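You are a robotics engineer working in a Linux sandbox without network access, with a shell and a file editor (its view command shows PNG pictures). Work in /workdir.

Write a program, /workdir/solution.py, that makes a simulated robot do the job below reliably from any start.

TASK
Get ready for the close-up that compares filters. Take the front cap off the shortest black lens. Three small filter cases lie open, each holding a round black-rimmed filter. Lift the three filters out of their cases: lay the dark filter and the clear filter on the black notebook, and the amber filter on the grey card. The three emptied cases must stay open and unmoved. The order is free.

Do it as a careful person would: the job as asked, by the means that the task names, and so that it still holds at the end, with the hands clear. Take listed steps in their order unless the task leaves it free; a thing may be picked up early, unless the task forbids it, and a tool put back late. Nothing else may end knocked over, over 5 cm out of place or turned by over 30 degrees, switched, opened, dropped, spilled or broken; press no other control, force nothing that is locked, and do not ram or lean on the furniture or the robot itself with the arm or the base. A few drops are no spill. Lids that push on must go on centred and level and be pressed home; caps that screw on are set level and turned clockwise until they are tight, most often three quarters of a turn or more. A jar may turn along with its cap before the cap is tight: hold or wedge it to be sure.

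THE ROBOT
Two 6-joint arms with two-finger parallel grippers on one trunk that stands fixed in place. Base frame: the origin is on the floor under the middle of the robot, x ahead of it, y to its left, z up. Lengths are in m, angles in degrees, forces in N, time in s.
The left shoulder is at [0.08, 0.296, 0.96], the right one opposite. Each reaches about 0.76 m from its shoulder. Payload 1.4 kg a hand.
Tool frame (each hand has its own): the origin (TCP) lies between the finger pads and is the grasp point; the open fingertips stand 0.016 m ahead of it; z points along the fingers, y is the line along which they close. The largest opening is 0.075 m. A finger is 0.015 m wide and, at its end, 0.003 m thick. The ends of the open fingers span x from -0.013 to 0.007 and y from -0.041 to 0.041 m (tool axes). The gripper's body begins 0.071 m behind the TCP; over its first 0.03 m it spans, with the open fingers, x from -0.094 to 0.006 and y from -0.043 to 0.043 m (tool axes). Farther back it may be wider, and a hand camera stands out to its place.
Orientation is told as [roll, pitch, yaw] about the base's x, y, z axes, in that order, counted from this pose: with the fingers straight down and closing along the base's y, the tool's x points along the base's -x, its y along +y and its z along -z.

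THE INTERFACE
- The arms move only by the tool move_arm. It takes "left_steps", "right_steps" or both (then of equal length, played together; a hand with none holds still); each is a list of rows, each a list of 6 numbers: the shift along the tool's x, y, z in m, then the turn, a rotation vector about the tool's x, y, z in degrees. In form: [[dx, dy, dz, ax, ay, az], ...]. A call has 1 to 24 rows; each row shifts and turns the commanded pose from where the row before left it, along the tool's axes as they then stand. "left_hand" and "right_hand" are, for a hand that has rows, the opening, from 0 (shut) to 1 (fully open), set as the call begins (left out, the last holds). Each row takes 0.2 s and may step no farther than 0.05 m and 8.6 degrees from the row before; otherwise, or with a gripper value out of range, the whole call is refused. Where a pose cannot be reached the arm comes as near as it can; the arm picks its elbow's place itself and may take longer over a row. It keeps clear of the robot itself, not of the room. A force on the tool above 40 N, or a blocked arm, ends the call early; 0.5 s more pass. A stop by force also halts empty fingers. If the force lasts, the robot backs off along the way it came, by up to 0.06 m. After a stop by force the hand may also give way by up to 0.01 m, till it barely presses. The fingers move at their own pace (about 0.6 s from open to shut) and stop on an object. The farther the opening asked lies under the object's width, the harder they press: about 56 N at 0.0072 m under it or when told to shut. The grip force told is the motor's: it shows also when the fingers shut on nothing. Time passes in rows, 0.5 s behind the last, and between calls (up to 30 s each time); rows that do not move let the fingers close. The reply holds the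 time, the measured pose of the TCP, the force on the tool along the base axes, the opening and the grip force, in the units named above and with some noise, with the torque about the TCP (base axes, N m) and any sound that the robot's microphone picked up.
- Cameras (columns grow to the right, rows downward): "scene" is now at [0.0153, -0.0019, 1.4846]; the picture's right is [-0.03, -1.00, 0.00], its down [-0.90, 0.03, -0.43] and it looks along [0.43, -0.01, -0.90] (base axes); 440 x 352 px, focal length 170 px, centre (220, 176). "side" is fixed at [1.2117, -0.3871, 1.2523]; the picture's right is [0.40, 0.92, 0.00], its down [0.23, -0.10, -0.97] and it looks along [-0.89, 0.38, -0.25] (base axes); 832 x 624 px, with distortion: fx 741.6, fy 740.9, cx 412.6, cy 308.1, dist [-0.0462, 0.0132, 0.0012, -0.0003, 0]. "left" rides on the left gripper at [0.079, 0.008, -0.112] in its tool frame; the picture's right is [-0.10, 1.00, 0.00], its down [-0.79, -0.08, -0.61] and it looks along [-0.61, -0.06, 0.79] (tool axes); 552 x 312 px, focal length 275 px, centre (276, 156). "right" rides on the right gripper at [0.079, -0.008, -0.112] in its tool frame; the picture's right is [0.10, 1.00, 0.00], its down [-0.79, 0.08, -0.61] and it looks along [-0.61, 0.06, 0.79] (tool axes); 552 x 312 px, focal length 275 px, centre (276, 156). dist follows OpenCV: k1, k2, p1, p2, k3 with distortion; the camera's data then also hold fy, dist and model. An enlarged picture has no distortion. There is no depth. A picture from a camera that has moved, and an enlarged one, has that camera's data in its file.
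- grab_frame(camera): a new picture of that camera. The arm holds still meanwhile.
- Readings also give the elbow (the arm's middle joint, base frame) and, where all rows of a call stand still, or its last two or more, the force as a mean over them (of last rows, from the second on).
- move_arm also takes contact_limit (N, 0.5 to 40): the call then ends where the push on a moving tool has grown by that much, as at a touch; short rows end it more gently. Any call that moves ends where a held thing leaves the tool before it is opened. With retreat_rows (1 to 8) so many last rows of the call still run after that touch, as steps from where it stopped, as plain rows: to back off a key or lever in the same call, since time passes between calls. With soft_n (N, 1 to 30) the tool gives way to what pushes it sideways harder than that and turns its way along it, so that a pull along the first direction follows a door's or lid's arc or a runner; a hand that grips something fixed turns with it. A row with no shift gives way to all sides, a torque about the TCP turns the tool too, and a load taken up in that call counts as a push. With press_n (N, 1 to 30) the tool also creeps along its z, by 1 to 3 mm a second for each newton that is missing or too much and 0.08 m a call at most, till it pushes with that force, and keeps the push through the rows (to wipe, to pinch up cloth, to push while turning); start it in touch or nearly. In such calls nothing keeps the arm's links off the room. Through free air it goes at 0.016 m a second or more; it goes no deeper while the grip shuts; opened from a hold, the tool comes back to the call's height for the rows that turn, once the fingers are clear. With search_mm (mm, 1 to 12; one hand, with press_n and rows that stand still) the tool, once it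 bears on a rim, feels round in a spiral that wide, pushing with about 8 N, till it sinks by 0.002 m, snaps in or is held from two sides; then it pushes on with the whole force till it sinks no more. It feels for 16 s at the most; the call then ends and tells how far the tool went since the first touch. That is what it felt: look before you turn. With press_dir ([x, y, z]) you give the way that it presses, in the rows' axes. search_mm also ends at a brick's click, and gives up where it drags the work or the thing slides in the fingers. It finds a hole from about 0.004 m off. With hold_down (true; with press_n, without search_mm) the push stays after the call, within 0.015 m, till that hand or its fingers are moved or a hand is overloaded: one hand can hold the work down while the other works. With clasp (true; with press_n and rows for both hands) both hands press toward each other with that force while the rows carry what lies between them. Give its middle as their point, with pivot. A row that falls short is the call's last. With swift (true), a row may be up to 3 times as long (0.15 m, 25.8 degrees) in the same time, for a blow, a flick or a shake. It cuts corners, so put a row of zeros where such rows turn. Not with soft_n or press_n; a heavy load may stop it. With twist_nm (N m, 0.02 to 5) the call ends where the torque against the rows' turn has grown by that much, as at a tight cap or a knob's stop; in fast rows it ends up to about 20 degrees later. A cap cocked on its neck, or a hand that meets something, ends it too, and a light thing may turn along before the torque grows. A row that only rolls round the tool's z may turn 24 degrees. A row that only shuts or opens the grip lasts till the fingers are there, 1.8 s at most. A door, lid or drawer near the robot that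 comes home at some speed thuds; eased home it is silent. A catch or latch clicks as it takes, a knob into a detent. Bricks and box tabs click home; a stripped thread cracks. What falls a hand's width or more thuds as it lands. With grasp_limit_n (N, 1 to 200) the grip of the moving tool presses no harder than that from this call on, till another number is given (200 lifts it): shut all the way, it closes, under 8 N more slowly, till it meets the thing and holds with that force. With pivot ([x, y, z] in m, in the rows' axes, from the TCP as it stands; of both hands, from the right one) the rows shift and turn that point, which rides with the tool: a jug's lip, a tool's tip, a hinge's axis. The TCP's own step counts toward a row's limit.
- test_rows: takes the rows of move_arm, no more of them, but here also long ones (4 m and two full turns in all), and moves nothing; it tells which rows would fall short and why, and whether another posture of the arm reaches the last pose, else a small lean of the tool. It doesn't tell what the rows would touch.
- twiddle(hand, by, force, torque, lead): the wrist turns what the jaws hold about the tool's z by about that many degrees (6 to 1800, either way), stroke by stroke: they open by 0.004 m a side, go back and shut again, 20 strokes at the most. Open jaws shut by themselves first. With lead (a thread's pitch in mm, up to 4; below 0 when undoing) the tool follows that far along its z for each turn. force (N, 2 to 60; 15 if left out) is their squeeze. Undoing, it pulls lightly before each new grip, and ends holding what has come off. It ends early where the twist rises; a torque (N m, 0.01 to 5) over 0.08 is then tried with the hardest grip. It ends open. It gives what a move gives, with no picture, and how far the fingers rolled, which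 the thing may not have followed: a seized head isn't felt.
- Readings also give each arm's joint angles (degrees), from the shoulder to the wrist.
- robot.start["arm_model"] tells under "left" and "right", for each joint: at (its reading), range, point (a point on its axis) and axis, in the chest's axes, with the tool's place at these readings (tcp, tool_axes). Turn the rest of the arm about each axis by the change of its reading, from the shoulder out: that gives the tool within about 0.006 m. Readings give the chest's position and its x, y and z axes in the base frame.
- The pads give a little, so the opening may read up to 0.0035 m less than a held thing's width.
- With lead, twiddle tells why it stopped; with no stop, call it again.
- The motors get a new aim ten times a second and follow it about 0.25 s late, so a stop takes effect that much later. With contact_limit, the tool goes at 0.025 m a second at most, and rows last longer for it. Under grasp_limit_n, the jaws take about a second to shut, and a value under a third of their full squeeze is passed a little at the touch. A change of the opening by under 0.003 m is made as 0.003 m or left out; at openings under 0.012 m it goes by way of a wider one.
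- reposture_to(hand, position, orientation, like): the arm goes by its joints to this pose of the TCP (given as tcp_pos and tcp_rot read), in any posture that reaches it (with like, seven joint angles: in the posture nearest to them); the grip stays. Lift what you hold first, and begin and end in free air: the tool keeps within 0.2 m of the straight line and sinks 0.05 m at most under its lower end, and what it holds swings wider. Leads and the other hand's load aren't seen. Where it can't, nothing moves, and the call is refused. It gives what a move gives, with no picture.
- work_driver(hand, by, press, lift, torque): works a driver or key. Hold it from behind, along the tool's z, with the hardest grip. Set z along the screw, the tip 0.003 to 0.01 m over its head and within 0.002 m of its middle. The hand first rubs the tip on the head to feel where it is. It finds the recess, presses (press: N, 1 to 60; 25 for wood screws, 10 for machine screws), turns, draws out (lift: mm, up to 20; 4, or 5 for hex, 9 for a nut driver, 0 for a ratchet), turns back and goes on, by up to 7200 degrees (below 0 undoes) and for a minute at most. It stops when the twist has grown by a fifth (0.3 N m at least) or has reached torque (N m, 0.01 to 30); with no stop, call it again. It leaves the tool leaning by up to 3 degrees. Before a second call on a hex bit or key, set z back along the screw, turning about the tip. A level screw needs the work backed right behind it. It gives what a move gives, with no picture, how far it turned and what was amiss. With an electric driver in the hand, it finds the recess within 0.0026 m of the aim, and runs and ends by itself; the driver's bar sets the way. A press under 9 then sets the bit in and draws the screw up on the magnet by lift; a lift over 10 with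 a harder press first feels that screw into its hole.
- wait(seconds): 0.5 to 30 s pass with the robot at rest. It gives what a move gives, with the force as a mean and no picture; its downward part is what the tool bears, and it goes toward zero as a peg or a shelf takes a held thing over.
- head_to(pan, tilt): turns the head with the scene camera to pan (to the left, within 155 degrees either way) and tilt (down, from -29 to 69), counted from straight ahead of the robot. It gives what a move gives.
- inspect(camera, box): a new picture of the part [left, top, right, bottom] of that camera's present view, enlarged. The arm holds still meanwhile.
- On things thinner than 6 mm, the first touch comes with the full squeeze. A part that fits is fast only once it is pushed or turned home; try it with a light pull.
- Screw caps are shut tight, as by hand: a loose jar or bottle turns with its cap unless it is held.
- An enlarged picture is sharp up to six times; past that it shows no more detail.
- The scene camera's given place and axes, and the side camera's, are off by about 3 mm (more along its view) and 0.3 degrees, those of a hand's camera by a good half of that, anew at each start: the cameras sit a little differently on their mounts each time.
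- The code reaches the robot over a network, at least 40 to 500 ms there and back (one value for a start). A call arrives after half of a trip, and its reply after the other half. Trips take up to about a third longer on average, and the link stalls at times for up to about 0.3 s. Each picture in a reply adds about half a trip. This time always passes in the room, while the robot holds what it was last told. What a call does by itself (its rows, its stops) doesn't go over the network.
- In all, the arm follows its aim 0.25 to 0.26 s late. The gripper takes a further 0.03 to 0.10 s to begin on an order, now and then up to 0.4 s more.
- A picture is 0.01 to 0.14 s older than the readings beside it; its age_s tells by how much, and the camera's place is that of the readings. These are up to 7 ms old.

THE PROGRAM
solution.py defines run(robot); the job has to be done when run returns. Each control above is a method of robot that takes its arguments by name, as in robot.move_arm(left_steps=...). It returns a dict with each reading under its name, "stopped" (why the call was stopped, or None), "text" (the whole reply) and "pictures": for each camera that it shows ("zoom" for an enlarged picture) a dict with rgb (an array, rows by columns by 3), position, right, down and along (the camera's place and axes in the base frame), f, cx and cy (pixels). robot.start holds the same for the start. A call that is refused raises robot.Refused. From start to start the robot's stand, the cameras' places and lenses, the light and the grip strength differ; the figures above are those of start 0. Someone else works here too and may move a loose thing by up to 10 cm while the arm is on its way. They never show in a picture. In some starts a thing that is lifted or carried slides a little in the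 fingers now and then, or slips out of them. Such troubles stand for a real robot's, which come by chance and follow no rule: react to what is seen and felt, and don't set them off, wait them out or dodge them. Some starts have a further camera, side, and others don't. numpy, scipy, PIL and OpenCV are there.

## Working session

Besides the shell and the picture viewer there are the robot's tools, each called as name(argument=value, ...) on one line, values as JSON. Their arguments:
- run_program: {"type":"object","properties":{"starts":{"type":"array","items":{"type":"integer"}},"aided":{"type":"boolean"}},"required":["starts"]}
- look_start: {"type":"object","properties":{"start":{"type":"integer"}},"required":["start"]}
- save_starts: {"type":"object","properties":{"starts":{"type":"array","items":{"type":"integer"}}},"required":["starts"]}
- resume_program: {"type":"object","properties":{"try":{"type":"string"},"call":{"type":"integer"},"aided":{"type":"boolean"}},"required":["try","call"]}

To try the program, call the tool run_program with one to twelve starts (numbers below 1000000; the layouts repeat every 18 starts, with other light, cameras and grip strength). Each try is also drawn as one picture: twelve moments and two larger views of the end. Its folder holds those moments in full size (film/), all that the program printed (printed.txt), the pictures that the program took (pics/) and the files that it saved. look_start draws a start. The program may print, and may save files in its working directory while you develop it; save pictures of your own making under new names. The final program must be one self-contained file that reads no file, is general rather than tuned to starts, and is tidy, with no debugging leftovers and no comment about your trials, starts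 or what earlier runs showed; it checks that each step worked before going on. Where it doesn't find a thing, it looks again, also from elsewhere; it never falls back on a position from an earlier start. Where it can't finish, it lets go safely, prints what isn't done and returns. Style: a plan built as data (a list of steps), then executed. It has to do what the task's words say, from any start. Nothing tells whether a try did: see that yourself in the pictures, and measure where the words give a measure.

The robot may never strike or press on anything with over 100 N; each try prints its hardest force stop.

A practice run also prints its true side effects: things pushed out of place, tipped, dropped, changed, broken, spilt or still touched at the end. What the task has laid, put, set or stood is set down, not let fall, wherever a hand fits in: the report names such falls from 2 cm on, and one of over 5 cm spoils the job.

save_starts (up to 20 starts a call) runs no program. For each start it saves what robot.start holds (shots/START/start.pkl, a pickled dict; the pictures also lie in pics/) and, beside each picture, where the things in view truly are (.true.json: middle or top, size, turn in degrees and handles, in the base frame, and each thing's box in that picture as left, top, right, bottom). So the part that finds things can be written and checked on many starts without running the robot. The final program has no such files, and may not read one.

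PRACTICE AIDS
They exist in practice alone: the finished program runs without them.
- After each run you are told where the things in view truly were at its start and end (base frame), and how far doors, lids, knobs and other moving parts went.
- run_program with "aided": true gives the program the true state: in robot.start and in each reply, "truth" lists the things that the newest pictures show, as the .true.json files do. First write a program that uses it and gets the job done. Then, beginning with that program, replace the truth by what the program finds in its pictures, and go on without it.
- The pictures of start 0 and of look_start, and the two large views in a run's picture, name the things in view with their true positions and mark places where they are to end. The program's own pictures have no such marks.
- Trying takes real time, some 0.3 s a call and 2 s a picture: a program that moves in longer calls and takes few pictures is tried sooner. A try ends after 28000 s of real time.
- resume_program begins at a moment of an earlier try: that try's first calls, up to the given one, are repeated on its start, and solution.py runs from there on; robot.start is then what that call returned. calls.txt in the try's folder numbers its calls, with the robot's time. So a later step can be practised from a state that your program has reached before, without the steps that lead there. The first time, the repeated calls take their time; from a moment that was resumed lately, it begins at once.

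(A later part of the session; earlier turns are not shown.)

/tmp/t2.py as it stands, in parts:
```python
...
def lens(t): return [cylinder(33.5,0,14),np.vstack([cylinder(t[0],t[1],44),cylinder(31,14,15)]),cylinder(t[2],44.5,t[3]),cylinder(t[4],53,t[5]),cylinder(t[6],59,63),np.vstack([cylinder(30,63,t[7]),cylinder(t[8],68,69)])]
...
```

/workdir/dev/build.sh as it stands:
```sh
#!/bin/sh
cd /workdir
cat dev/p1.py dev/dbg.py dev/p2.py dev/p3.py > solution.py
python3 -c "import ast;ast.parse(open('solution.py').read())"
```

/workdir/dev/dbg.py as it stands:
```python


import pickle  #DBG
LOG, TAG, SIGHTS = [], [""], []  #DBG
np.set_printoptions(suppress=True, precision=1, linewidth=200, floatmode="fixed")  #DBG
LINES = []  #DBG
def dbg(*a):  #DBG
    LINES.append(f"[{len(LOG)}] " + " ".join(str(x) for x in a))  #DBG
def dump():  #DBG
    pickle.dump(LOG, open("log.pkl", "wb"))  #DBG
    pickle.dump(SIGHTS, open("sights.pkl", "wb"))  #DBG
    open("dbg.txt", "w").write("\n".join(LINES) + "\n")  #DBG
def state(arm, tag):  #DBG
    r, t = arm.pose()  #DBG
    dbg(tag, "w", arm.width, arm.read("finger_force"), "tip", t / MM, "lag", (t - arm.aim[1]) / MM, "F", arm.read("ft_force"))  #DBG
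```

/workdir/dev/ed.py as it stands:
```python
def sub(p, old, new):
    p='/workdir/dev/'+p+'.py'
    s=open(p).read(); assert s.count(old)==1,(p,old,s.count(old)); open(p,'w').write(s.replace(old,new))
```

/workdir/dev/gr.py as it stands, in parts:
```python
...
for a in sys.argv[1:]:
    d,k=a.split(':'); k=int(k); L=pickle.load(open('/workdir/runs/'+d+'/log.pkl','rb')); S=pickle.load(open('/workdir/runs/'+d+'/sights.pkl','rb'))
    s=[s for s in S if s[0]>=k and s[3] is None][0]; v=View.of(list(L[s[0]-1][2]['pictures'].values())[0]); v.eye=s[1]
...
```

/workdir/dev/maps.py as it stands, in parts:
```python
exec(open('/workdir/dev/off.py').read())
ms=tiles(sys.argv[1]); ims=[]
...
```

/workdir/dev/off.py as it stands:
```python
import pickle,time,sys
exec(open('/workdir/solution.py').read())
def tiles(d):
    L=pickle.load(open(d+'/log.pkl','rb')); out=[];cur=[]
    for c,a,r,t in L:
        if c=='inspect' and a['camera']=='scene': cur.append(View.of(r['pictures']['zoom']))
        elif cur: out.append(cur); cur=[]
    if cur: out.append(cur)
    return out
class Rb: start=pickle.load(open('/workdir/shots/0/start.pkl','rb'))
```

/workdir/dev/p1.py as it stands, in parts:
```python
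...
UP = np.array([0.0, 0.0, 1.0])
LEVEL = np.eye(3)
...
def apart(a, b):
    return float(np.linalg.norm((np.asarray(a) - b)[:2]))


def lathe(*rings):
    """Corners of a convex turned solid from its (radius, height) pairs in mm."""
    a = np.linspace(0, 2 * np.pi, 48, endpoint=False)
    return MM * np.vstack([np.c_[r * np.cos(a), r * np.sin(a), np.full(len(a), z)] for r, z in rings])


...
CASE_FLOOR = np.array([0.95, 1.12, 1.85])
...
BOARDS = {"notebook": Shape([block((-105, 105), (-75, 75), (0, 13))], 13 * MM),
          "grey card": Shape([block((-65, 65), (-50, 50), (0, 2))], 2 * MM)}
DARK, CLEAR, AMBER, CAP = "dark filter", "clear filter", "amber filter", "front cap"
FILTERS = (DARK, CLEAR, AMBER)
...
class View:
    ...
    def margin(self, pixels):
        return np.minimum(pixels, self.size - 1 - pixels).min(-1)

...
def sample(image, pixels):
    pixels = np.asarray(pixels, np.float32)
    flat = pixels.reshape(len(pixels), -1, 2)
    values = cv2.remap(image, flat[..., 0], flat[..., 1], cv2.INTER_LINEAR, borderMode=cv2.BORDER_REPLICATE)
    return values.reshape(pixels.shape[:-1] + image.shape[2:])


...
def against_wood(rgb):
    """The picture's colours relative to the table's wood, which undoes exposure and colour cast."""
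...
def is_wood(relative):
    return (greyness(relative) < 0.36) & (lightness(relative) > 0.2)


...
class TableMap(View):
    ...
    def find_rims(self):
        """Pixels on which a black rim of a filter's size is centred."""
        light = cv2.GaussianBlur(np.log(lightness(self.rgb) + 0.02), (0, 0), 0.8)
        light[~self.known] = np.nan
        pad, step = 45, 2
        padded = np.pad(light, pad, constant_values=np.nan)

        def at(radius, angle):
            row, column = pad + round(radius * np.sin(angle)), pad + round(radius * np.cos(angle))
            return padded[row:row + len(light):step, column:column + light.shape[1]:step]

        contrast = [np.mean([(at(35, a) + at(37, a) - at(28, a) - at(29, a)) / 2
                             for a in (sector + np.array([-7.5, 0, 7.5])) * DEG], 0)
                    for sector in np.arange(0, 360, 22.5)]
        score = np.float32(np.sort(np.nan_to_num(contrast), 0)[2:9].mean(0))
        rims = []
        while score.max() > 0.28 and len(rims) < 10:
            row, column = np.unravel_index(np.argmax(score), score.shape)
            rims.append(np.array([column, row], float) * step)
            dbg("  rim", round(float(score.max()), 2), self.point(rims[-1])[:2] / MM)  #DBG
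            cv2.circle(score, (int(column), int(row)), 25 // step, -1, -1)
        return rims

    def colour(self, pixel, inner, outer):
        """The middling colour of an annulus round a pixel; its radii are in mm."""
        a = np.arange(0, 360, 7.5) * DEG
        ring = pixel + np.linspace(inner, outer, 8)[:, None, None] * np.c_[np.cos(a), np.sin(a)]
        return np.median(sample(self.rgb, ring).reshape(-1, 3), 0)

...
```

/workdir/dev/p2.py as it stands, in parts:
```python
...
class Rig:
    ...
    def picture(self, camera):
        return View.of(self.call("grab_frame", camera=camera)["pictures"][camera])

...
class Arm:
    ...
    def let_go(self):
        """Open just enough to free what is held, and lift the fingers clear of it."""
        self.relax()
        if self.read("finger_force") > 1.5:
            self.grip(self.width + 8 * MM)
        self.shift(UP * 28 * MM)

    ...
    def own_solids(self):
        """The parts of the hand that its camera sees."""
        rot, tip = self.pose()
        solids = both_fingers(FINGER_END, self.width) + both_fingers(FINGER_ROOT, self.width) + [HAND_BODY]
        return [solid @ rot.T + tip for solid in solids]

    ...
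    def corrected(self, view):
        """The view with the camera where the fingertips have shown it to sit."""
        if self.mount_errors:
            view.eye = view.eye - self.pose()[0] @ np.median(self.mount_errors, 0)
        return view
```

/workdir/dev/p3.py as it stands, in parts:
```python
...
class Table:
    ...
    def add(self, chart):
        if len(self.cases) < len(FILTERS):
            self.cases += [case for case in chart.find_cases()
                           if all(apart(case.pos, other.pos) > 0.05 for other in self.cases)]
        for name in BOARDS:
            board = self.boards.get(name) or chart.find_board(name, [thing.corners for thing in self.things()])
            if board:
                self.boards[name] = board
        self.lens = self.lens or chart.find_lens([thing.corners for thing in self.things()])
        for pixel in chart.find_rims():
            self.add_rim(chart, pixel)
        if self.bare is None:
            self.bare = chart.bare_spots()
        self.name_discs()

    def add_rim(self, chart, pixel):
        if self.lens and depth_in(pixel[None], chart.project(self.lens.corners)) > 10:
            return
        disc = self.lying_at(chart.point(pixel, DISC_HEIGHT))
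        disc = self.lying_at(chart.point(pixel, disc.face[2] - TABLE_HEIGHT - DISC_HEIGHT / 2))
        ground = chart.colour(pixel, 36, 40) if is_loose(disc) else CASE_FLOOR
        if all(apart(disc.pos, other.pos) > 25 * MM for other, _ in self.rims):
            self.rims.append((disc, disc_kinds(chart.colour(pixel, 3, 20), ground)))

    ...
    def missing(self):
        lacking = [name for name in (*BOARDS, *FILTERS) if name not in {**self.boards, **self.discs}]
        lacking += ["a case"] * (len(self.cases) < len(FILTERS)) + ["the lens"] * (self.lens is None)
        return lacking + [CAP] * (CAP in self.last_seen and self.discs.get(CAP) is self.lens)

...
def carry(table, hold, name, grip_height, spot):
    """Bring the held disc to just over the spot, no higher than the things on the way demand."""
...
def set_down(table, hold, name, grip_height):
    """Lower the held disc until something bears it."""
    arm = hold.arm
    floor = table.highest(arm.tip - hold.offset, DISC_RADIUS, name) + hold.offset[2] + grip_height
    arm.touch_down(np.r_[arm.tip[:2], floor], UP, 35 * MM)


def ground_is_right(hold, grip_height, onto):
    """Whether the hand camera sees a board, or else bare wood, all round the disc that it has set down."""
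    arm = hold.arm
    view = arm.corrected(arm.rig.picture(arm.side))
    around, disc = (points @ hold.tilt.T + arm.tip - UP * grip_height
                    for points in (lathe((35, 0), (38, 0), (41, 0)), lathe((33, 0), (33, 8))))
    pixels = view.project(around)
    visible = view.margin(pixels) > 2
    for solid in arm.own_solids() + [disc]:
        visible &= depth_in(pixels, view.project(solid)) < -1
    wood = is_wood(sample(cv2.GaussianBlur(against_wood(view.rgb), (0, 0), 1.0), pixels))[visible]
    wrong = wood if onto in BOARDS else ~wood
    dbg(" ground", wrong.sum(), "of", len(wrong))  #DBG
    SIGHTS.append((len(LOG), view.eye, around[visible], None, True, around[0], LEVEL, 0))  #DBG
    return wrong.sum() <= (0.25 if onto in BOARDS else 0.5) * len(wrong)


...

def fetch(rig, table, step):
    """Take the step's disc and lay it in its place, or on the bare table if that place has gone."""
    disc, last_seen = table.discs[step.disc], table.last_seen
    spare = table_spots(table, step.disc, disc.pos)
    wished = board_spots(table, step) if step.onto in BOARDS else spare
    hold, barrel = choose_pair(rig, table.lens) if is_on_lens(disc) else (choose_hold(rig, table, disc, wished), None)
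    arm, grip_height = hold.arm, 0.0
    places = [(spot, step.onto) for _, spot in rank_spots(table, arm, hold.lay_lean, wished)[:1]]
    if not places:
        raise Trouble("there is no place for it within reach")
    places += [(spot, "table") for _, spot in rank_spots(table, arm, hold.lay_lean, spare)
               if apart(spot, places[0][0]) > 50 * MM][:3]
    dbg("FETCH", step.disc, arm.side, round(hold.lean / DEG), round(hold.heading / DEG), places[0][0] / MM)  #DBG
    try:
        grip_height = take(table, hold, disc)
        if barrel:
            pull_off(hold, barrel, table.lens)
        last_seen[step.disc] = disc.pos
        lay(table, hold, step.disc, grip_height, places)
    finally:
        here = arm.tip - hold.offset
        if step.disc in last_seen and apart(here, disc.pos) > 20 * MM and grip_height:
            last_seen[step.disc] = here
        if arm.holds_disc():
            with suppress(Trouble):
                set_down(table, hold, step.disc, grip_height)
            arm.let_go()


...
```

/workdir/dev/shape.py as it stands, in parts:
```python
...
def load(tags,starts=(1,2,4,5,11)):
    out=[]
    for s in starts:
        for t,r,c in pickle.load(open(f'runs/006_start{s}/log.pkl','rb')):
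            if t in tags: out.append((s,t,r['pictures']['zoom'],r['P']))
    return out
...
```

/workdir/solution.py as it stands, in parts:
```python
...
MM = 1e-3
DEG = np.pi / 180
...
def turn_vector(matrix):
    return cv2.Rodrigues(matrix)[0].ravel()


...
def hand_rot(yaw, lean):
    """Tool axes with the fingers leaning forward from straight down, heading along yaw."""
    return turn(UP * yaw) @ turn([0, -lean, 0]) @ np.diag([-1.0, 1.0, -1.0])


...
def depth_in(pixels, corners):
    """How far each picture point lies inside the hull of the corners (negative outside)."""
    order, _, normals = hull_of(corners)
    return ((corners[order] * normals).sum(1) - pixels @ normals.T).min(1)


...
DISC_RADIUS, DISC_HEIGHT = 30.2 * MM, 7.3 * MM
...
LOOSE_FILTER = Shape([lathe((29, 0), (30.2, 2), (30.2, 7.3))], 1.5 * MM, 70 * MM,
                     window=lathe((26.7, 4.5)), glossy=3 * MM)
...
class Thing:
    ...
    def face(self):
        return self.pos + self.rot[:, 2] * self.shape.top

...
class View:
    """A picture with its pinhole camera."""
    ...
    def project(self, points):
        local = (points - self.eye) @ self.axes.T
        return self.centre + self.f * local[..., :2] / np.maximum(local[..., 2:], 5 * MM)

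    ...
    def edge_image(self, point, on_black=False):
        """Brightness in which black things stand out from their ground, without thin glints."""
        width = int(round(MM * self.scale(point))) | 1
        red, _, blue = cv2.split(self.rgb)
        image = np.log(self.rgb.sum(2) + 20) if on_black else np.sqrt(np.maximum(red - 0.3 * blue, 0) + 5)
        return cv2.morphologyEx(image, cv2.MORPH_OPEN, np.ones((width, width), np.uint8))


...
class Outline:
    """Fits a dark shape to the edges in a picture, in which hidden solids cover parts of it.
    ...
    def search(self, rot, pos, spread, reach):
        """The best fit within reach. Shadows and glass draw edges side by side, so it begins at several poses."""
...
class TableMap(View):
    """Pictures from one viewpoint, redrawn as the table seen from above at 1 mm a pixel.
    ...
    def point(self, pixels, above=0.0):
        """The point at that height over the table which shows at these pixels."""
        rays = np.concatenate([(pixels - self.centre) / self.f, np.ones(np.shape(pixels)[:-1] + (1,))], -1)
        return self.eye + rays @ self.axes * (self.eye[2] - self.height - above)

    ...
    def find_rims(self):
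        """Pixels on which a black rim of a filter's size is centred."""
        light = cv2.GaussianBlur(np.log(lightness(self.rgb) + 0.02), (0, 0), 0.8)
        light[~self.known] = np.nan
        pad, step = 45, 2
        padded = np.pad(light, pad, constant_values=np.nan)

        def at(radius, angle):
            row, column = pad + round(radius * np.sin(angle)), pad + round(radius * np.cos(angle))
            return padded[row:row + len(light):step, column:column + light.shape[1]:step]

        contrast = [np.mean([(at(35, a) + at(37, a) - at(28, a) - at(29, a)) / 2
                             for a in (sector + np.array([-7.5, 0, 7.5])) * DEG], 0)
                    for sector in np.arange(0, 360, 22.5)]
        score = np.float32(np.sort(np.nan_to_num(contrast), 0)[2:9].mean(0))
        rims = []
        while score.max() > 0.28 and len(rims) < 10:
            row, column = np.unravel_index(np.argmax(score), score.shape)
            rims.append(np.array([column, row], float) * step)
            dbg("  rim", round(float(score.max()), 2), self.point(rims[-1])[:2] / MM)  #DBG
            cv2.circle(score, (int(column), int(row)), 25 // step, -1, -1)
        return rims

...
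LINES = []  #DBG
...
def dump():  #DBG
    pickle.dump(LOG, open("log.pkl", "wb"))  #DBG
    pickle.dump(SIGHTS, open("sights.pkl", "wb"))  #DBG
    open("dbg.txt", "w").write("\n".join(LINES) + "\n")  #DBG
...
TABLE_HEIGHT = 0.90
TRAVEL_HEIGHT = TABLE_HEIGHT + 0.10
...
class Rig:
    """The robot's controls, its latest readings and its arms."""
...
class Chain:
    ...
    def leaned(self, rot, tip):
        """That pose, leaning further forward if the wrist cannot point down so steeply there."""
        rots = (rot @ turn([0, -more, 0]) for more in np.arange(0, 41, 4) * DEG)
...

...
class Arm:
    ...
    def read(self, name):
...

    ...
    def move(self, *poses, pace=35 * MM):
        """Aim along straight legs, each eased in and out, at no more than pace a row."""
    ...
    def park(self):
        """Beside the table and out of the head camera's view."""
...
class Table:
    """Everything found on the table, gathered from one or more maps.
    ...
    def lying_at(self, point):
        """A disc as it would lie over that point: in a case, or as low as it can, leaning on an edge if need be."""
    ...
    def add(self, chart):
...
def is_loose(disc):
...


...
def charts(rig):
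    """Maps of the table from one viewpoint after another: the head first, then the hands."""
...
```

View /tmp/m.png

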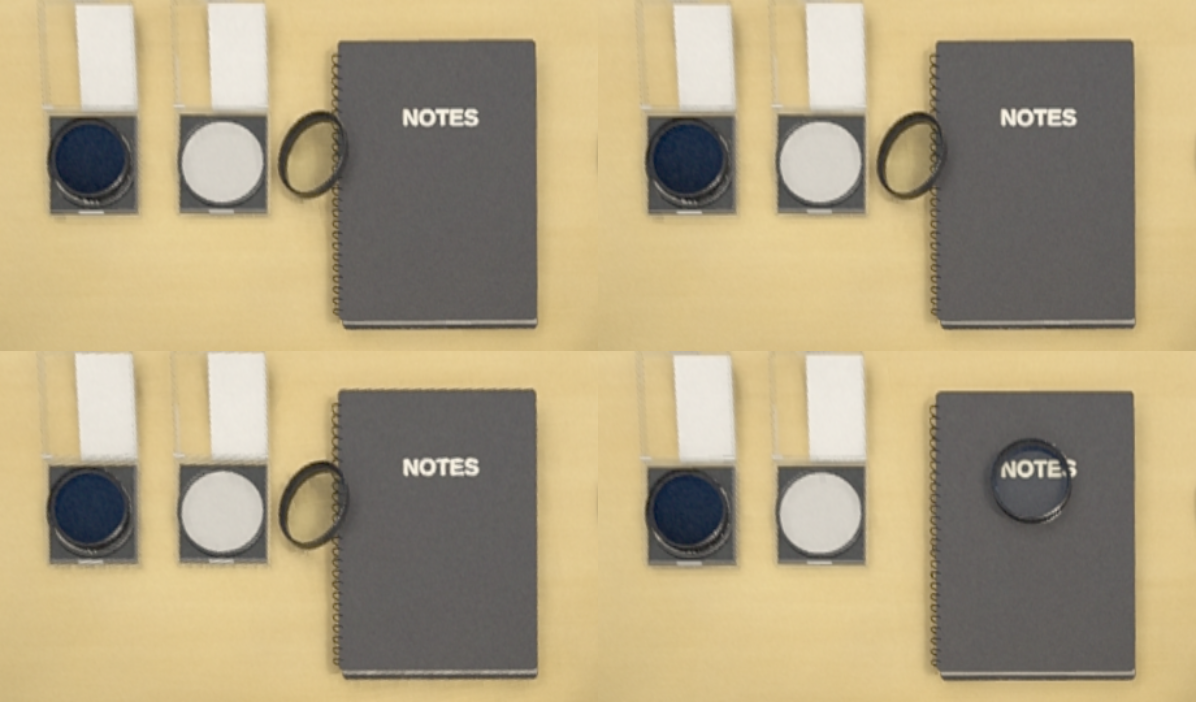

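```bash
cd /workdir; cat > /tmp/r2.py <<'E'
import sys; A=sys.argv[1:]; sys.argv=['x']
src=open('/workdir/solution.py').read().replace('score.max() > 0.28 and len(rims) < 10','score.max() > 0.05 and len(rims) < 12')
exec(open('/workdir/dev/off.py').read().replace("exec(open('/workdir/solution.py').read())","exec(src)"))
for a in A:
  d,ks=a.split(':'); ms=tiles('/workdir/runs/'+d)
  for k in ks.split(','):
    M=TableMap(ms[int(k)],0.9); T=Table({}); T.add(M); LINES.clear(); rims=M.find_rims(); sc=[l.split()[2] for l in LINES]; s=f'{d} {k}:'
    for p,c in zip(rims,sc):
        if T.lens and depth_in(p[None], M.project(T.lens.corners)) > 10: continue
        g=T.lying_at(M.point(p,DISC_HEIGHT)); g=T.lying_at(M.point(p,g.face[2]-TABLE_HEIGHT-DISC_HEIGHT/2))
        v=View(M.rgb*np.float32([200,165,95]),M.eye,M.axes,M.f,M.centre)
        o=Outline(v,v.edge_image(g.pos,True),LOOSE_FILTER,g.pos)
        r,q,sup=o.search(g.rot,g.pos,[5*MM]*3+[12*DEG]*2+[1e-5],10*MM)
        s+=f"\n    {c} {'L' if is_loose(g) else 'C'} {g.pos[:2]/MM} -> {sup:.2f} {(q-g.pos)/MM} {turn_vector(r)[:2]/DEG}"
    print(s)
E
python /tmp/r2.py 030_start8:4,6 029_start0:4 028_start4:4; for d in runs/02[89]_start* runs/030*; do echo $d $(grep SURVEY $d/dbg.txt | grep -n "" | grep -E "array\(\[ *-?[0-9.]+, +-?[0-9.]+\]\)\)" | python -c "
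import sys,re
for l in sys.stdin:
    m=[x for x in re.findall(r'\]\), array\(\[ *(-?[0-9.]+), +(-?[0-9.]+)\]\)\)',l) if abs(float(x[0]))+abs(float(x[1]))>1]
    if m: print(int(l.split(':')[0])-1,m[0],end=' ')
"); done
```

```text
030_start8 4:
    1.27 L [ 547.1 -330.9] -> 0.85 [ 3.2 -3.6 -5.6] [0.5 3.5]
    1.23 L [459.4 -69.6] -> 0.69 [-2.5 -0.1 -1.3] [-1.4 -7.1]
    0.86 C [560.6 367.0] -> 0.84 [ 6.0  3.3 -2.6] [-0.6  0.9]
    0.27 L [557.1 192.0] -> 0.86 [ 1.8  0.6 -0.5] [-17.9   2.3]
    0.17 L [537.4 363.9] -> 0.74 [12.0 -6.3  6.5] [ 9.1 -5.0]
    0.16 L [615.3  54.4] -> 0.30 [-1.9 -0.1 -1.5] [-3.1 -2.6]
    0.14 L [ 579.2 -160.0] -> 0.21 [-2.1  7.0 -5.2] [-22.9  -5.8]
    0.13 L [540.9 -89.5] -> 0.43 [ -6.4 -10.9  -4.0] [13.6  0.9]
030_start8 6:
    1.31 L [ 547.1 -330.9] -> 0.85 [ 2.9 -3.1 -4.3] [3.2 3.9]
    1.22 L [459.4 -69.6] -> 0.68 [-3.8 -0.2  0.6] [ 2.8 -7.5]
    0.82 C [560.4 366.9] -> 0.85 [ 6.2  3.4 -2.8] [-0.4  0.6]
    0.45 L [572.5 105.0] -> 0.72 [ 2.8  0.3 -1.8] [-3.6  1.7]
    0.18 L [537.4 361.9] -> 0.67 [ 7.9 -3.3  7.5] [5.1 3.3]
    0.14 L [ 579.2 -160.0] -> 0.28 [-1.8 10.3 -3.8] [-25.2  11.4]
    0.11 L [ 562.9 -372.5] -> 0.27 [-3.1 -5.6  2.2] [18.8 -8.8]
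029_start0 4:
    1.21 L [485.2 -25.8] -> 0.72 [-2.3 -0.4  0.7] [-3.8 -6.5]
    1.2 L [ 495.6 -340.8] -> 0.85 [ 3.2 -2.1 -4.2] [1.5 2.2]
    0.78 C [522.2 366.7] -> 0.82 [ 4.1 -5.7 -3.4] [-6.2  2.7]
    0.5 L [541.4 108.9] -> 0.70 [ 3.2 -0.2 -4.9] [-1.6 -1.9]
    0.23 L [502.0 361.9] -> 0.73 [ 11.9 -10.7   3.0] [ 0.0 -1.5]
    0.21 L [568.6 151.7] -> 0.36 [ 4.0 -0.6  3.2] [-4.0 22.6]
    0.17 L [568.6  58.3] -> 0.33 [-2.5 -3.5 -2.5] [ 7.8 -1.7]
    0.12 L [572.5 114.7] -> 0.29 [5.3 3.3 4.4] [-1.6 26.5]
028_start4 4:
    1.34 L [ 491.6 -394.2] -> 0.89 [ 4.2 -5.0 -6.0] [1.0 1.9]
    1.29 L [ 413.6 -111.3] -> 0.80 [-3.0  1.3 -0.9] [-1.6 -7.8]
    0.86 C [507.5 308.3] -> 0.84 [ 5.9  3.1 -2.7] [-0.8  1.4]
    0.72 L [510.9 148.6] -> 0.86 [ 5.0  1.2 -5.3] [-7.8  1.9]
    0.15 L [562.7   0.0] -> 0.28 [-3.4 -0.0 -2.4] [10.6 -4.6]
    0.14 L [486.3 302.9] -> 0.67 [10.3  0.2  4.4] [12.9  2.4]
    0.12 L [ 505.5 -425.9] -> 0.25 [-2.8 -6.5  1.9] [21.2 -6.7]
    0.1 L [ 485.2 -143.1] -> 0.50 [ -7.1 -12.0  -2.7] [26.6 11.9]
    0.09 L [ 463.9 -352.6] -> 0.35 [-2.3 -1.0 -1.8] [ 0.1 19.4]
runs/028_start0
runs/028_start2
runs/028_start4
runs/028_start5
runs/029_start0
runs/029_start2
runs/029_start4
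runs/029_start5
runs/030_start10
runs/030_start12
runs/030_start8 3 ('-18.3', '0.0') 5 ('-18.3', '0.0')
runs/030_start9
```

```bash
cd /workdir/dev; python - <<'E'
from ed import sub
sub('p1','''        """Pixels on which a black rim of a filter's size is centred."""''','''        """Pixels on which a black rim of a filter's size may be centred, each with its contrast, the plainest first."""''')
sub('p1','''        while score.max() > 0.28 and len(rims) < 10:
            row, column = np.unravel_index(np.argmax(score), score.shape)
            rims.append(np.array([column, row], float) * step)
            dbg("  rim", round(float(score.max()), 2), self.point(rims[-1])[:2] / MM)  #DBG
            cv2.circle(score, (int(column), int(row)), 25 // step, -1, -1)
        return rims
''','''        while score.max() > 0.05 and len(rims) < 16:
            row, column = np.unravel_index(np.argmax(score), score.shape)
            rims.append((np.array([column, row], float) * step, score.max()))
            if score.max() > 0.2: dbg("  rim", round(float(score.max()), 2), self.point(rims[-1][0])[:2] / MM)  #DBG
            cv2.circle(score, (int(column), int(row)), 25 // step, -1, -1)
        return rims

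    def shows_filter(self, disc):
        """Whether the outline of a filter fits near that pose, however it leans."""
        outline = Outline(self, np.log(self.rgb.sum(2) + 0.13), LOOSE_FILTER, disc.pos)
        support = outline.search(disc.rot, disc.pos, [5 * MM] * 3 + [12 * DEG] * 2 + [1e-5], 10 * MM)[2]
        dbg("  faint", disc.pos / MM, round(support, 2))  #DBG
        return support > 0.62
''')
sub('p3','''        for pixel in chart.find_rims():
            self.add_rim(chart, pixel)
''','''        for pixel, contrast in chart.find_rims():
            self.add_rim(chart, pixel, contrast > 0.28)
''')
sub('p3','''    def add_rim(self, chart, pixel):
        if self.lens''','''    def add_rim(self, chart, pixel, plain):
        """Note a rim that is new. A faint one counts only while a disc is lacking, and if its outline fits."""
        if not plain and len(self.rims) >= len({*FILTERS, *self.last_seen}):
            return
        if self.lens''')
sub('p3','''        ground = chart.colour(pixel, 36, 40) if is_loose(disc) else CASE_FLOOR
        if all(apart(disc.pos, other.pos) > 25 * MM for other, _ in self.rims):
            self.rims''','''        if all(apart(disc.pos, other.pos) > 32 * MM for other, _ in self.rims) and (plain or chart.shows_filter(disc)):
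            ground = chart.colour(pixel, 36, 40) if is_loose(disc) else CASE_FLOOR
            self.rims''')
s=open('p3.py').read()
a=s.index('def ground_is_right'); b=s.index('def fetch')
s=s[:a]+'''def is_on_board(hold, grip_height):
    """Whether the hand camera sees hardly any wood round the disc that it has set down."""
    arm = hold.arm
    view = arm.corrected(arm.rig.picture(arm.side))
    around, disc = (points @ hold.tilt.T + arm.tip - UP * grip_height
                    for points in (lathe((35, 0), (38, 0), (41, 0)), lathe((33, 0), (33, 8))))
    pixels = view.project(around)
    visible = view.margin(pixels) > 2
    for solid in arm.own_solids() + [disc]:
        visible &= depth_in(pixels, view.project(solid)) < -1
    wood = is_wood(sample(cv2.GaussianBlur(against_wood(view.rgb), (0, 0), 1.0), pixels))[visible]
    dbg(" ground", wood.sum(), "of", len(wood))  #DBG
    SIGHTS.append((len(LOG), view.eye, around[visible], None, True, around[0], LEVEL, 0))  #DBG
    return wood.sum() <= 0.25 * len(wood)


def lay(table, hold, name, grip_height, places):
    """Lay the held disc at the first of the places that is still there."""
    for spot, onto in places:
        carry(table, hold, name, grip_height, spot)
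        set_down(table, hold, name, grip_height)
        if onto not in BOARDS or is_on_board(hold, grip_height):
            break
    hold.arm.let_go()


'''+s[b:]
open('p3.py','w').write(s)
sub('p3','''places[0][0]) > 50 * MM][:3]''','''places[0][0]) > 50 * MM][:1]''')
E
./build.sh; cd ..; cat > /tmp/r3.py <<'E'
exec(open('/workdir/dev/off.py').read())
for d,k in (('030_start8',4),('030_start8',3),('028_start4',4)):
    M=TableMap(tiles('/workdir/runs/'+d)[k],0.9); T=Table({CAP:np.array([.46,-.07,.9])}); LINES.clear(); t=time.time(); T.add(M)
    print(d,k,round(time.time()-t,1),{n:x.pos/MM for n,x in T.discs.items()},T.missing(),[l for l in LINES if 'faint' in l])
    T=Table({CAP:np.array([.46,-.07,.9]),'x':0}); LINES.clear(); t=time.time()
    T.name_discs=lambda:None; T.add(M); print('   ',round(time.time()-t,1),[l[11:] for l in LINES if 'faint' in l])
E
python /tmp/r3.py
```

```text
030_start8 4 2.3 {'dark filter': array([560.6, 367.0, 900.0]), 'clear filter': array([557.1, 192.0, 908.8]), 'amber filter': array([ 547.1, -330.9,  902.0]), 'front cap': array([459.4, -69.6, 900.0])} [] ['[0]   faint [557.1 192.0 908.8] 0.85']
    4.9 [' [557.1 192.0 908.8] 0.85', ' [615.3  54.4 913.0] 0.3', ' [ 579.2 -160.0  903.8] 0.19', ' [540.9 -89.5 900.0] 0.42', ' [ 562.9 -372.5  902.0] 0.24', ' [611.4 151.7 913.0] 0.35', ' [ 515.4 -368.5  902.0] 0.27']
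030_start8 3 2.1 {'dark filter': array([560.6, 367.0, 900.0]), 'clear filter': array([557.3, 194.1, 908.7]), 'amber filter': array([ 547.1, -330.9,  902.0]), 'front cap': array([459.4, -69.6, 900.0])} [] []
    4.6 [' [615.3  56.4 913.0] 0.32', ' [ 579.2 -160.0  903.8] 0.3', ' [534.9 -91.4 900.0] 0.43', ' [ 562.9 -372.5  902.0] 0.25', ' [611.4 151.7 913.0] 0.33']
028_start4 4 2.1 {'dark filter': array([507.5, 308.3, 900.0]), 'clear filter': array([510.9, 148.6, 909.9]), 'amber filter': array([ 491.6, -394.2,  902.0]), 'front cap': array([ 413.6, -111.3,  900.0])} [] []
    4.7 [' [562.7   0.0 913.0] 0.27', ' [ 505.5 -425.9  902.0] 0.24', ' [ 485.2 -143.1  900.0] 0.47', ' [ 463.9 -352.6  902.0] 0.33', ' [556.9  97.2 913.0] 0.31', ' [ 523.8 -215.3  903.8] 0.29', ' [405.2  97.2 913.0] 0.34']
```

```bash
cd /workdir; cat >> solution.py <<'E'

def run(robot):
    rig = Rig(robot); maps = []
    try:
        for arm in rig.arms: arm.park()
        for chart in charts(rig):
            table = Table({}); table.add(chart)
            print({k[:5]: d.pos[:2] / MM for k, d in table.discs.items()}, {k: d.pos[:2] / MM for k, d in table.boards.items()}, [c.pos[:2] / MM for c in table.cases], table.missing())
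            im = np.ascontiguousarray((255 * np.clip(chart.rgb * [200, 165, 95] / 255, 0, 1) ** 0.6).astype(np.uint8)); im[~chart.known] //= 2
            maps.append(im[::2, ::2, ::-1])
        cv2.imwrite("maps.png", np.vstack([np.hstack(maps[:2]), np.hstack(maps[2:])]))
    finally:
        dump()
E
```

```text
(no output)
```

run_program(starts=[5])

```text
start 5: the program ran to its end; ended at 39 s after 22 calls; force stops 0; side effects: none; picture: runs/031_start5/film.png
truly, at the start (base frame, m): standard prime lens middle [0.53, -0.12, 0.936], turned -90.0 degrees; 58mm neutral density filter middle [0.561, 0.36, 0.907], turned 115.0 degrees; notebook middle [0.54, 0.1, 0.906], turned -90.0 degrees; 58mm UV filter middle [0.56, 0.26, 0.907], turned 55.0 degrees; 58mm warming filter middle [0.56, -0.22, 0.907], turned 115.0 degrees; plastic grey card middle [0.54, -0.34, 0.901], turned -90.0 degrees; 58mm UV filter case middle [0.56, 0.26, 0.904], turned 90.0 degrees; 58mm neutral density filter case middle [0.56, 0.36, 0.904], turned 90.0 degrees; 58mm warming filter case middle [0.56, -0.22, 0.904], turned 90.0 degrees; standard prime rear cap middle [0.53, -0.12, 0.907], turned -90.0 degrees; standard lens focus ring middle [0.53, -0.12, 0.949], turned to 0.0 degrees (shut 0.0, open 110.0); standard prime front cap middle [0.53, -0.12, 0.965], turned -90.0 degrees; 58mm UV filter case lid middle [0.639, 0.26, 0.905], turned to 175.0 degrees (shut 0.0, open 175.0); 58mm neutral density filter case lid middle [0.639, 0.36, 0.905], turned to 175.0 degrees (shut 0.0, open 175.0); 58mm warming filter case lid middle [0.639, -0.22, 0.905], turned to 175.0 degrees (shut 0.0, open 175.0)
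truly, at the end (base frame, m): standard prime lens middle [0.53, -0.12, 0.936], turned -90.0 degrees; 58mm neutral density filter middle [0.561, 0.36, 0.907], turned 115.0 degrees; notebook middle [0.54, 0.1, 0.906], turned -90.0 degrees; 58mm UV filter middle [0.56, 0.26, 0.907], turned 55.0 degrees; 58mm warming filter middle [0.56, -0.22, 0.907], turned 115.0 degrees; plastic grey card middle [0.54, -0.34, 0.901], turned -90.0 degrees; 58mm neutral density filter case middle [0.56, 0.36, 0.904], turned 90.0 degrees; 58mm UV filter case middle [0.56, 0.26, 0.904], turned 90.0 degrees; 58mm neutral density filter case lid middle [0.639, 0.36, 0.905], turned to 175.0 degrees (shut 0.0, open 175.0); 58mm warming filter case middle [0.56, -0.22, 0.904], turned 90.0 degrees
truly, parts that move: standard lens focus ring turns from 0 (shut) to 110 (open) degrees: 0 at the start, 0 to 0 on the way, 0 at the end; 58mm UV filter case lid turns from 0 (shut) to 175 (open) degrees: 175 at the start, 175 to 175 on the way, 175 at the end; 58mm neutral density filter case lid turns from 0 (shut) to 175 (open) degrees: 175 at the start, 175 to 175 on the way, 175 at the end; 58mm warming filter case lid turns from 0 (shut) to 175 (open) degrees: 175 at the start, 175 to 175 on the way, 175 at the end
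{'dark ': array([566.9, 363.4]), 'clear': array([565.9, 261.8]), 'amber': array([ 564.9, -223.9]), 'front': array([ 536.8, -123.7])} {'notebook': array([548.3,  96.9]), 'grey card': array([ 544.1, -345.4])} [array([ 564.9, -223.9]), array([565.9, 261.8]), array([566.9, 363.4])] []
{'dark ': array([567.9, 363.3]), 'clear': array([567.4, 261.7]), 'amber': array([ 565.6, -224.1]), 'front': array([ 537.5, -123.8])} {'notebook': array([551.1,  97.0]), 'grey card': array([ 544.1, -345.4])} [array([ 565.6, -224.1]), array([567.9, 363.3]), array([567.4, 261.7])] []
{'clear': array([571.9, 263.4]), 'front': array([ 539.6, -115.0])} {} [] ['notebook', 'grey card', 'dark filter', 'amber filter', 'a case']
{'amber': array([ 563.7, -225.9])} {} [array([ 563.7, -225.9])] ['notebook', 'grey card', 'dark filter', 'clear filter', 'a case', 'the lens']
```

View /workdir/runs/031_start5/maps.png

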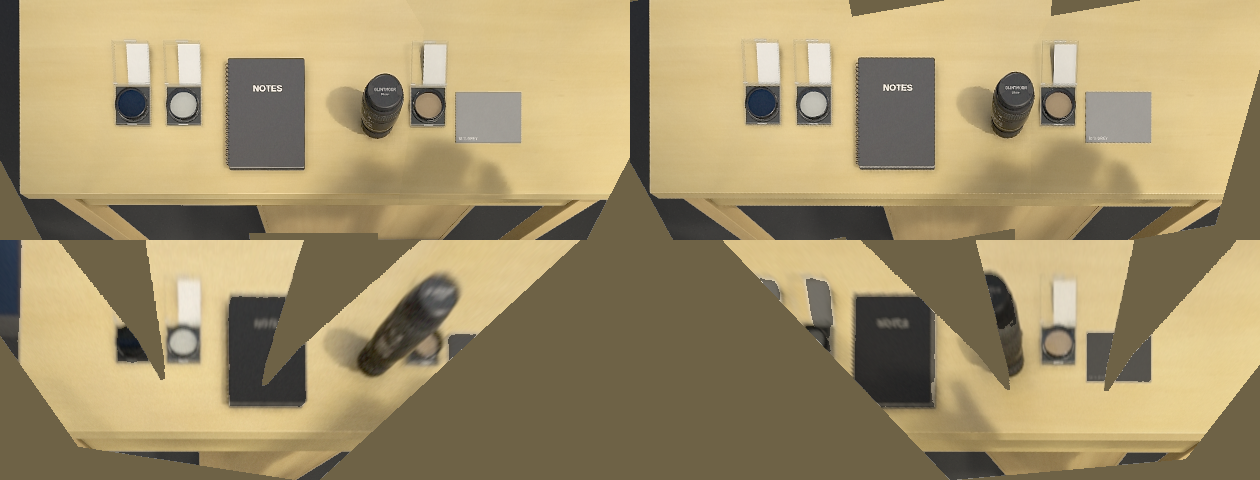

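```bash
cd /workdir; dev/build.sh; grep align runs/031_start5/dbg.txt; python - <<'E'
import pickle,cv2,numpy as np
L=pickle.load(open('/workdir/runs/031_start5/log.pkl','rb'))
ims=[np.asarray(l[2]['pictures'][l[1]['camera']]['rgb'])[...,::-1] for l in L if l[0]=='grab_frame' and l[1]['camera']!='scene']
cv2.imwrite('/tmp/m.png',np.hstack(ims))
E
```

```text
[18]   align [-1.0  3.7  1.7] 0.62
[22]   align [1.0 1.7 2.0] 0.63
```

View /tmp/m.png

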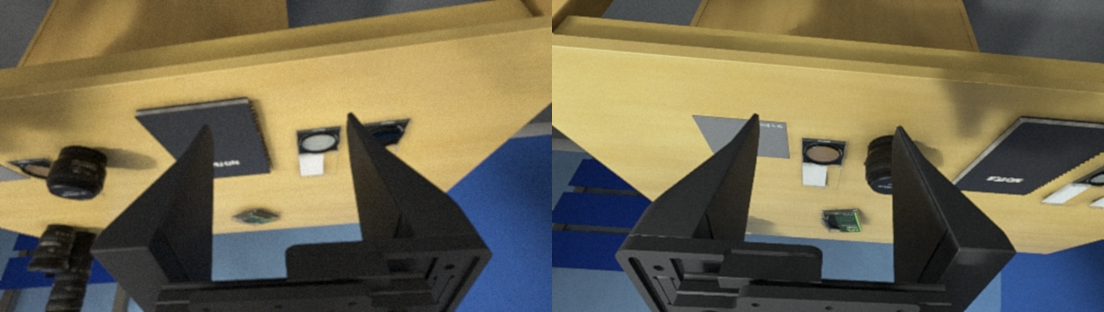

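```bash
cd /workdir/dev; python - <<'E'
from ed import sub
sub('p3','''arm.move(arm.chain.leaned(hand_rot(0, 0), np.array([0.30, arm.sign * 0.22, TRAVEL_HEIGHT + 0.04])))''','''arm.move(arm.chain.leaned(hand_rot(0, 33 * DEG), np.array([0.35, arm.sign * 0.22, TRAVEL_HEIGHT + 0.14])))''')
E
./build.sh; cat > survey_only.py <<'E'

def run(robot):
    rig = Rig(robot); maps = []
    try:
        for arm in rig.arms: arm.park()
        for chart in charts(rig):
            table = Table({}); table.add(chart)
            print({k[:5]: d.pos[:2] / MM for k, d in table.discs.items()}, {k: d.pos[:2] / MM for k, d in table.boards.items()}, [c.pos[:2] / MM for c in table.cases], table.missing())
            im = np.ascontiguousarray((255 * np.clip(chart.rgb * [200, 165, 95] / 255, 0, 1) ** 0.6).astype(np.uint8)); im[~chart.known] //= 2
            maps.append(im[::2, ::2, ::-1])
        cv2.imwrite("maps.png", np.vstack([np.hstack(maps[:2]), np.hstack(maps[2:])]))
    finally:
        dump()
E
cat survey_only.py >> ../solution.py
```

```text
(no output)
```

run_program(starts=[5,4])

```text
start 5: the program ran to its end; ended at 39 s after 22 calls; force stops 0; side effects: none; picture: runs/032_start5/film.png
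truly, at the start (base frame, m): standard prime lens middle [0.53, -0.12, 0.936], turned -90.0 degrees; 58mm neutral density filter middle [0.561, 0.36, 0.907], turned 115.0 degrees; notebook middle [0.54, 0.1, 0.906], turned -90.0 degrees; 58mm UV filter middle [0.56, 0.26, 0.907], turned 55.0 degrees; 58mm warming filter middle [0.56, -0.22, 0.907], turned 115.0 degrees; plastic grey card middle [0.54, -0.34, 0.901], turned -90.0 degrees; 58mm UV filter case middle [0.56, 0.26, 0.904], turned 90.0 degrees; 58mm neutral density filter case middle [0.56, 0.36, 0.904], turned 90.0 degrees; 58mm warming filter case middle [0.56, -0.22, 0.904], turned 90.0 degrees; standard prime rear cap middle [0.53, -0.12, 0.907], turned -90.0 degrees; standard lens focus ring middle [0.53, -0.12, 0.949], turned to 0.0 degrees (shut 0.0, open 110.0); standard prime front cap middle [0.53, -0.12, 0.965], turned -90.0 degrees; 58mm UV filter case lid middle [0.639, 0.26, 0.905], turned to 175.0 degrees (shut 0.0, open 175.0); 58mm neutral density filter case lid middle [0.639, 0.36, 0.905], turned to 175.0 degrees (shut 0.0, open 175.0); 58mm warming filter case lid middle [0.639, -0.22, 0.905], turned to 175.0 degrees (shut 0.0, open 175.0)
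truly, at the end (base frame, m): standard prime lens middle [0.53, -0.12, 0.936], turned -90.0 degrees; 58mm neutral density filter middle [0.561, 0.36, 0.907], turned 115.0 degrees; notebook middle [0.54, 0.1, 0.906], turned -90.0 degrees; 58mm UV filter middle [0.56, 0.26, 0.907], turned 55.0 degrees; 58mm warming filter middle [0.56, -0.22, 0.907], turned 115.0 degrees; plastic grey card middle [0.54, -0.34, 0.901], turned -90.0 degrees; 58mm neutral density filter case middle [0.56, 0.36, 0.904], turned 90.0 degrees; 58mm UV filter case middle [0.56, 0.26, 0.904], turned 90.0 degrees; 58mm neutral density filter case lid middle [0.639, 0.36, 0.905], turned to 175.0 degrees (shut 0.0, open 175.0); 58mm warming filter case middle [0.56, -0.22, 0.904], turned 90.0 degrees
truly, parts that move: standard lens focus ring turns from 0 (shut) to 110 (open) degrees: 0 at the start, 0 to 0 on the way, 0 at the end; 58mm UV filter case lid turns from 0 (shut) to 175 (open) degrees: 175 at the start, 175 to 175 on the way, 175 at the end; 58mm neutral density filter case lid turns from 0 (shut) to 175 (open) degrees: 175 at the start, 175 to 175 on the way, 175 at the end; 58mm warming filter case lid turns from 0 (shut) to 175 (open) degrees: 175 at the start, 175 to 175 on the way, 175 at the end
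{'dark ': array([563.0, 363.4]), 'clear': array([566.0, 261.8]), 'amber': array([ 564.8, -224.0]), 'front': array([ 536.7, -123.7])} {'notebook': array([548.3,  96.9]), 'grey card': array([ 544.1, -345.4])} [array([ 564.8, -224.0]), array([566.0, 261.8]), array([563.0, 363.4])] []
{'dark ': array([568.2, 363.5]), 'clear': array([567.5, 261.8]), 'amber': array([ 565.7, -224.0]), 'front': array([ 537.7, -123.8])} {'notebook': array([551.1,  97.0]), 'grey card': array([ 547.1, -345.4])} [array([ 565.7, -224.0]), array([567.5, 261.8]), array([568.2, 363.5])] []
{'front': array([ 540.9, -115.3])} {} [] ['notebook', 'grey card', 'dark filter', 'clear filter', 'amber filter', 'a case']
{} {} [array([ 561.3, -226.4])] ['notebook', 'grey card', 'dark filter', 'clear filter', 'amber filter', 'a case', 'the lens']

start 4: the program ran to its end; ended at 42 s after 22 calls; force stops 0; side effects: none; picture: runs/032_start4/film.png
truly, at the start (base frame, m): standard prime lens middle [0.48, -0.17, 0.936], turned -90.0 degrees; 58mm neutral density filter middle [0.511, 0.31, 0.907], turned 115.0 degrees; notebook middle [0.49, 0.05, 0.906], turned -90.0 degrees; 58mm UV filter middle [0.51, 0.21, 0.907], turned 55.0 degrees; 58mm warming filter middle [0.51, -0.27, 0.907], turned 115.0 degrees; plastic grey card middle [0.49, -0.39, 0.901], turned -90.0 degrees; standard prime rear cap middle [0.48, -0.17, 0.907], turned -90.0 degrees; standard lens focus ring middle [0.48, -0.17, 0.949], turned to 0.0 degrees (shut 0.0, open 110.0); 58mm UV filter case middle [0.51, 0.21, 0.904], turned 90.0 degrees; standard prime front cap middle [0.48, -0.17, 0.965], turned -90.0 degrees; 58mm warming filter case middle [0.51, -0.27, 0.904], turned 90.0 degrees; 58mm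 neutral density filter case middle [0.51, 0.31, 0.904], turned 90.0 degrees; 58mm UV filter case lid middle [0.589, 0.21, 0.905], turned to 175.0 degrees (shut 0.0, open 175.0); 58mm neutral density filter case lid middle [0.589, 0.31, 0.905], turned to 175.0 degrees (shut 0.0, open 175.0); 58mm warming filter case lid middle [0.589, -0.27, 0.905], turned to 175.0 degrees (shut 0.0, open 175.0)
truly, at the end (base frame, m): standard prime lens middle [0.48, -0.17, 0.936], turned -90.0 degrees; 58mm neutral density filter middle [0.511, 0.31, 0.907], turned 115.0 degrees; notebook middle [0.49, 0.05, 0.906], turned -90.0 degrees; 58mm UV filter middle [0.51, 0.21, 0.907], turned 55.0 degrees; 58mm warming filter middle [0.51, -0.27, 0.907], turned 115.0 degrees; plastic grey card middle [0.49, -0.39, 0.901], turned -90.0 degrees; 58mm neutral density filter case middle [0.51, 0.31, 0.904], turned 90.0 degrees; 58mm warming filter case middle [0.51, -0.27, 0.904], turned 90.0 degrees; 58mm neutral density filter case lid middle [0.589, 0.31, 0.905], turned to 175.0 degrees (shut 0.0, open 175.0); 58mm UV filter case middle [0.51, 0.21, 0.904], turned 90.0 degrees; standard prime front cap middle [0.48, -0.17, 0.965], turned -90.0 degrees; standard lens focus ring middle [0.48, -0.17, 0.949], turned to 0.0 degrees (shut 0.0, open 110.0); 58mm warming filter case lid middle [0.589, -0.27, 0.905], turned to 175.0 degrees (shut 0.0, open 175.0); standard prime rear cap middle [0.48, -0.17, 0.907], turned -90.0 degrees
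truly, parts that move: standard lens focus ring turns from 0 (shut) to 110 (open) degrees: 0 at the start, 0 to 0 on the way, 0 at the end; 58mm UV filter case lid turns from 0 (shut) to 175 (open) degrees: 175 at the start, 175 to 175 on the way, 175 at the end; 58mm neutral density filter case lid turns from 0 (shut) to 175 (open) degrees: 175 at the start, 175 to 175 on the way, 175 at the end; 58mm warming filter case lid turns from 0 (shut) to 175 (open) degrees: 175 at the start, 175 to 175 on the way, 175 at the end
{'dark ': array([507.4, 308.5]), 'clear': array([507.6, 209.4]), 'amber': array([ 510.1, -270.5]), 'front': array([ 481.1, -170.5])} {'notebook': array([491.9,  46.5]), 'grey card': array([ 490.2, -390.3])} [array([ 510.1, -270.5]), array([507.6, 209.4]), array([507.4, 308.5])] []
{'dark ': array([508.2, 309.0]), 'clear': array([508.7, 209.6]), 'amber': array([ 511.3, -270.4]), 'front': array([ 482.0, -170.5])} {'notebook': array([491.7,  46.6]), 'grey card': array([ 493.2, -393.3])} [array([ 511.3, -270.4]), array([508.7, 209.6]), array([508.2, 309.0])] []
{} {} [] ['notebook', 'grey card', 'dark filter', 'clear filter', 'amber filter', 'a case', 'the lens']
{} {} [] ['notebook', 'grey card', 'dark filter', 'clear filter', 'amber filter', 'a case', 'the lens']
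```

```bash
cd /workdir; dev/build.sh; grep align runs/032_start*/dbg.txt; python - <<'E'
import pickle,cv2,numpy as np
out=[]
for d in ('032_start5','032_start4'):
    L=pickle.load(open(f'/workdir/runs/{d}/log.pkl','rb'))
    ims=[np.asarray(l[2]['pictures'][l[1]['camera']]['rgb'])[...,::-1] for l in L if l[0]=='grab_frame' and l[1]['camera']!='scene']
    m=cv2.imread(f'/workdir/runs/{d}/maps.png')[240:]
    out+=[np.hstack(ims),cv2.resize(m,(1104,210))]
cv2.imwrite('/tmp/m.png',np.vstack(out))
E
```

```text
runs/032_start4/dbg.txt:[18]   align [-4.3  0.6 -0.4] 0.96
runs/032_start4/dbg.txt:[22]   align [-5.7  2.6  2.4] 0.87
runs/032_start5/dbg.txt:[18]   align [-1.0  4.0  0.7] 0.85
runs/032_start5/dbg.txt:[22]   align [0.0 1.3 2.4] 0.85
```

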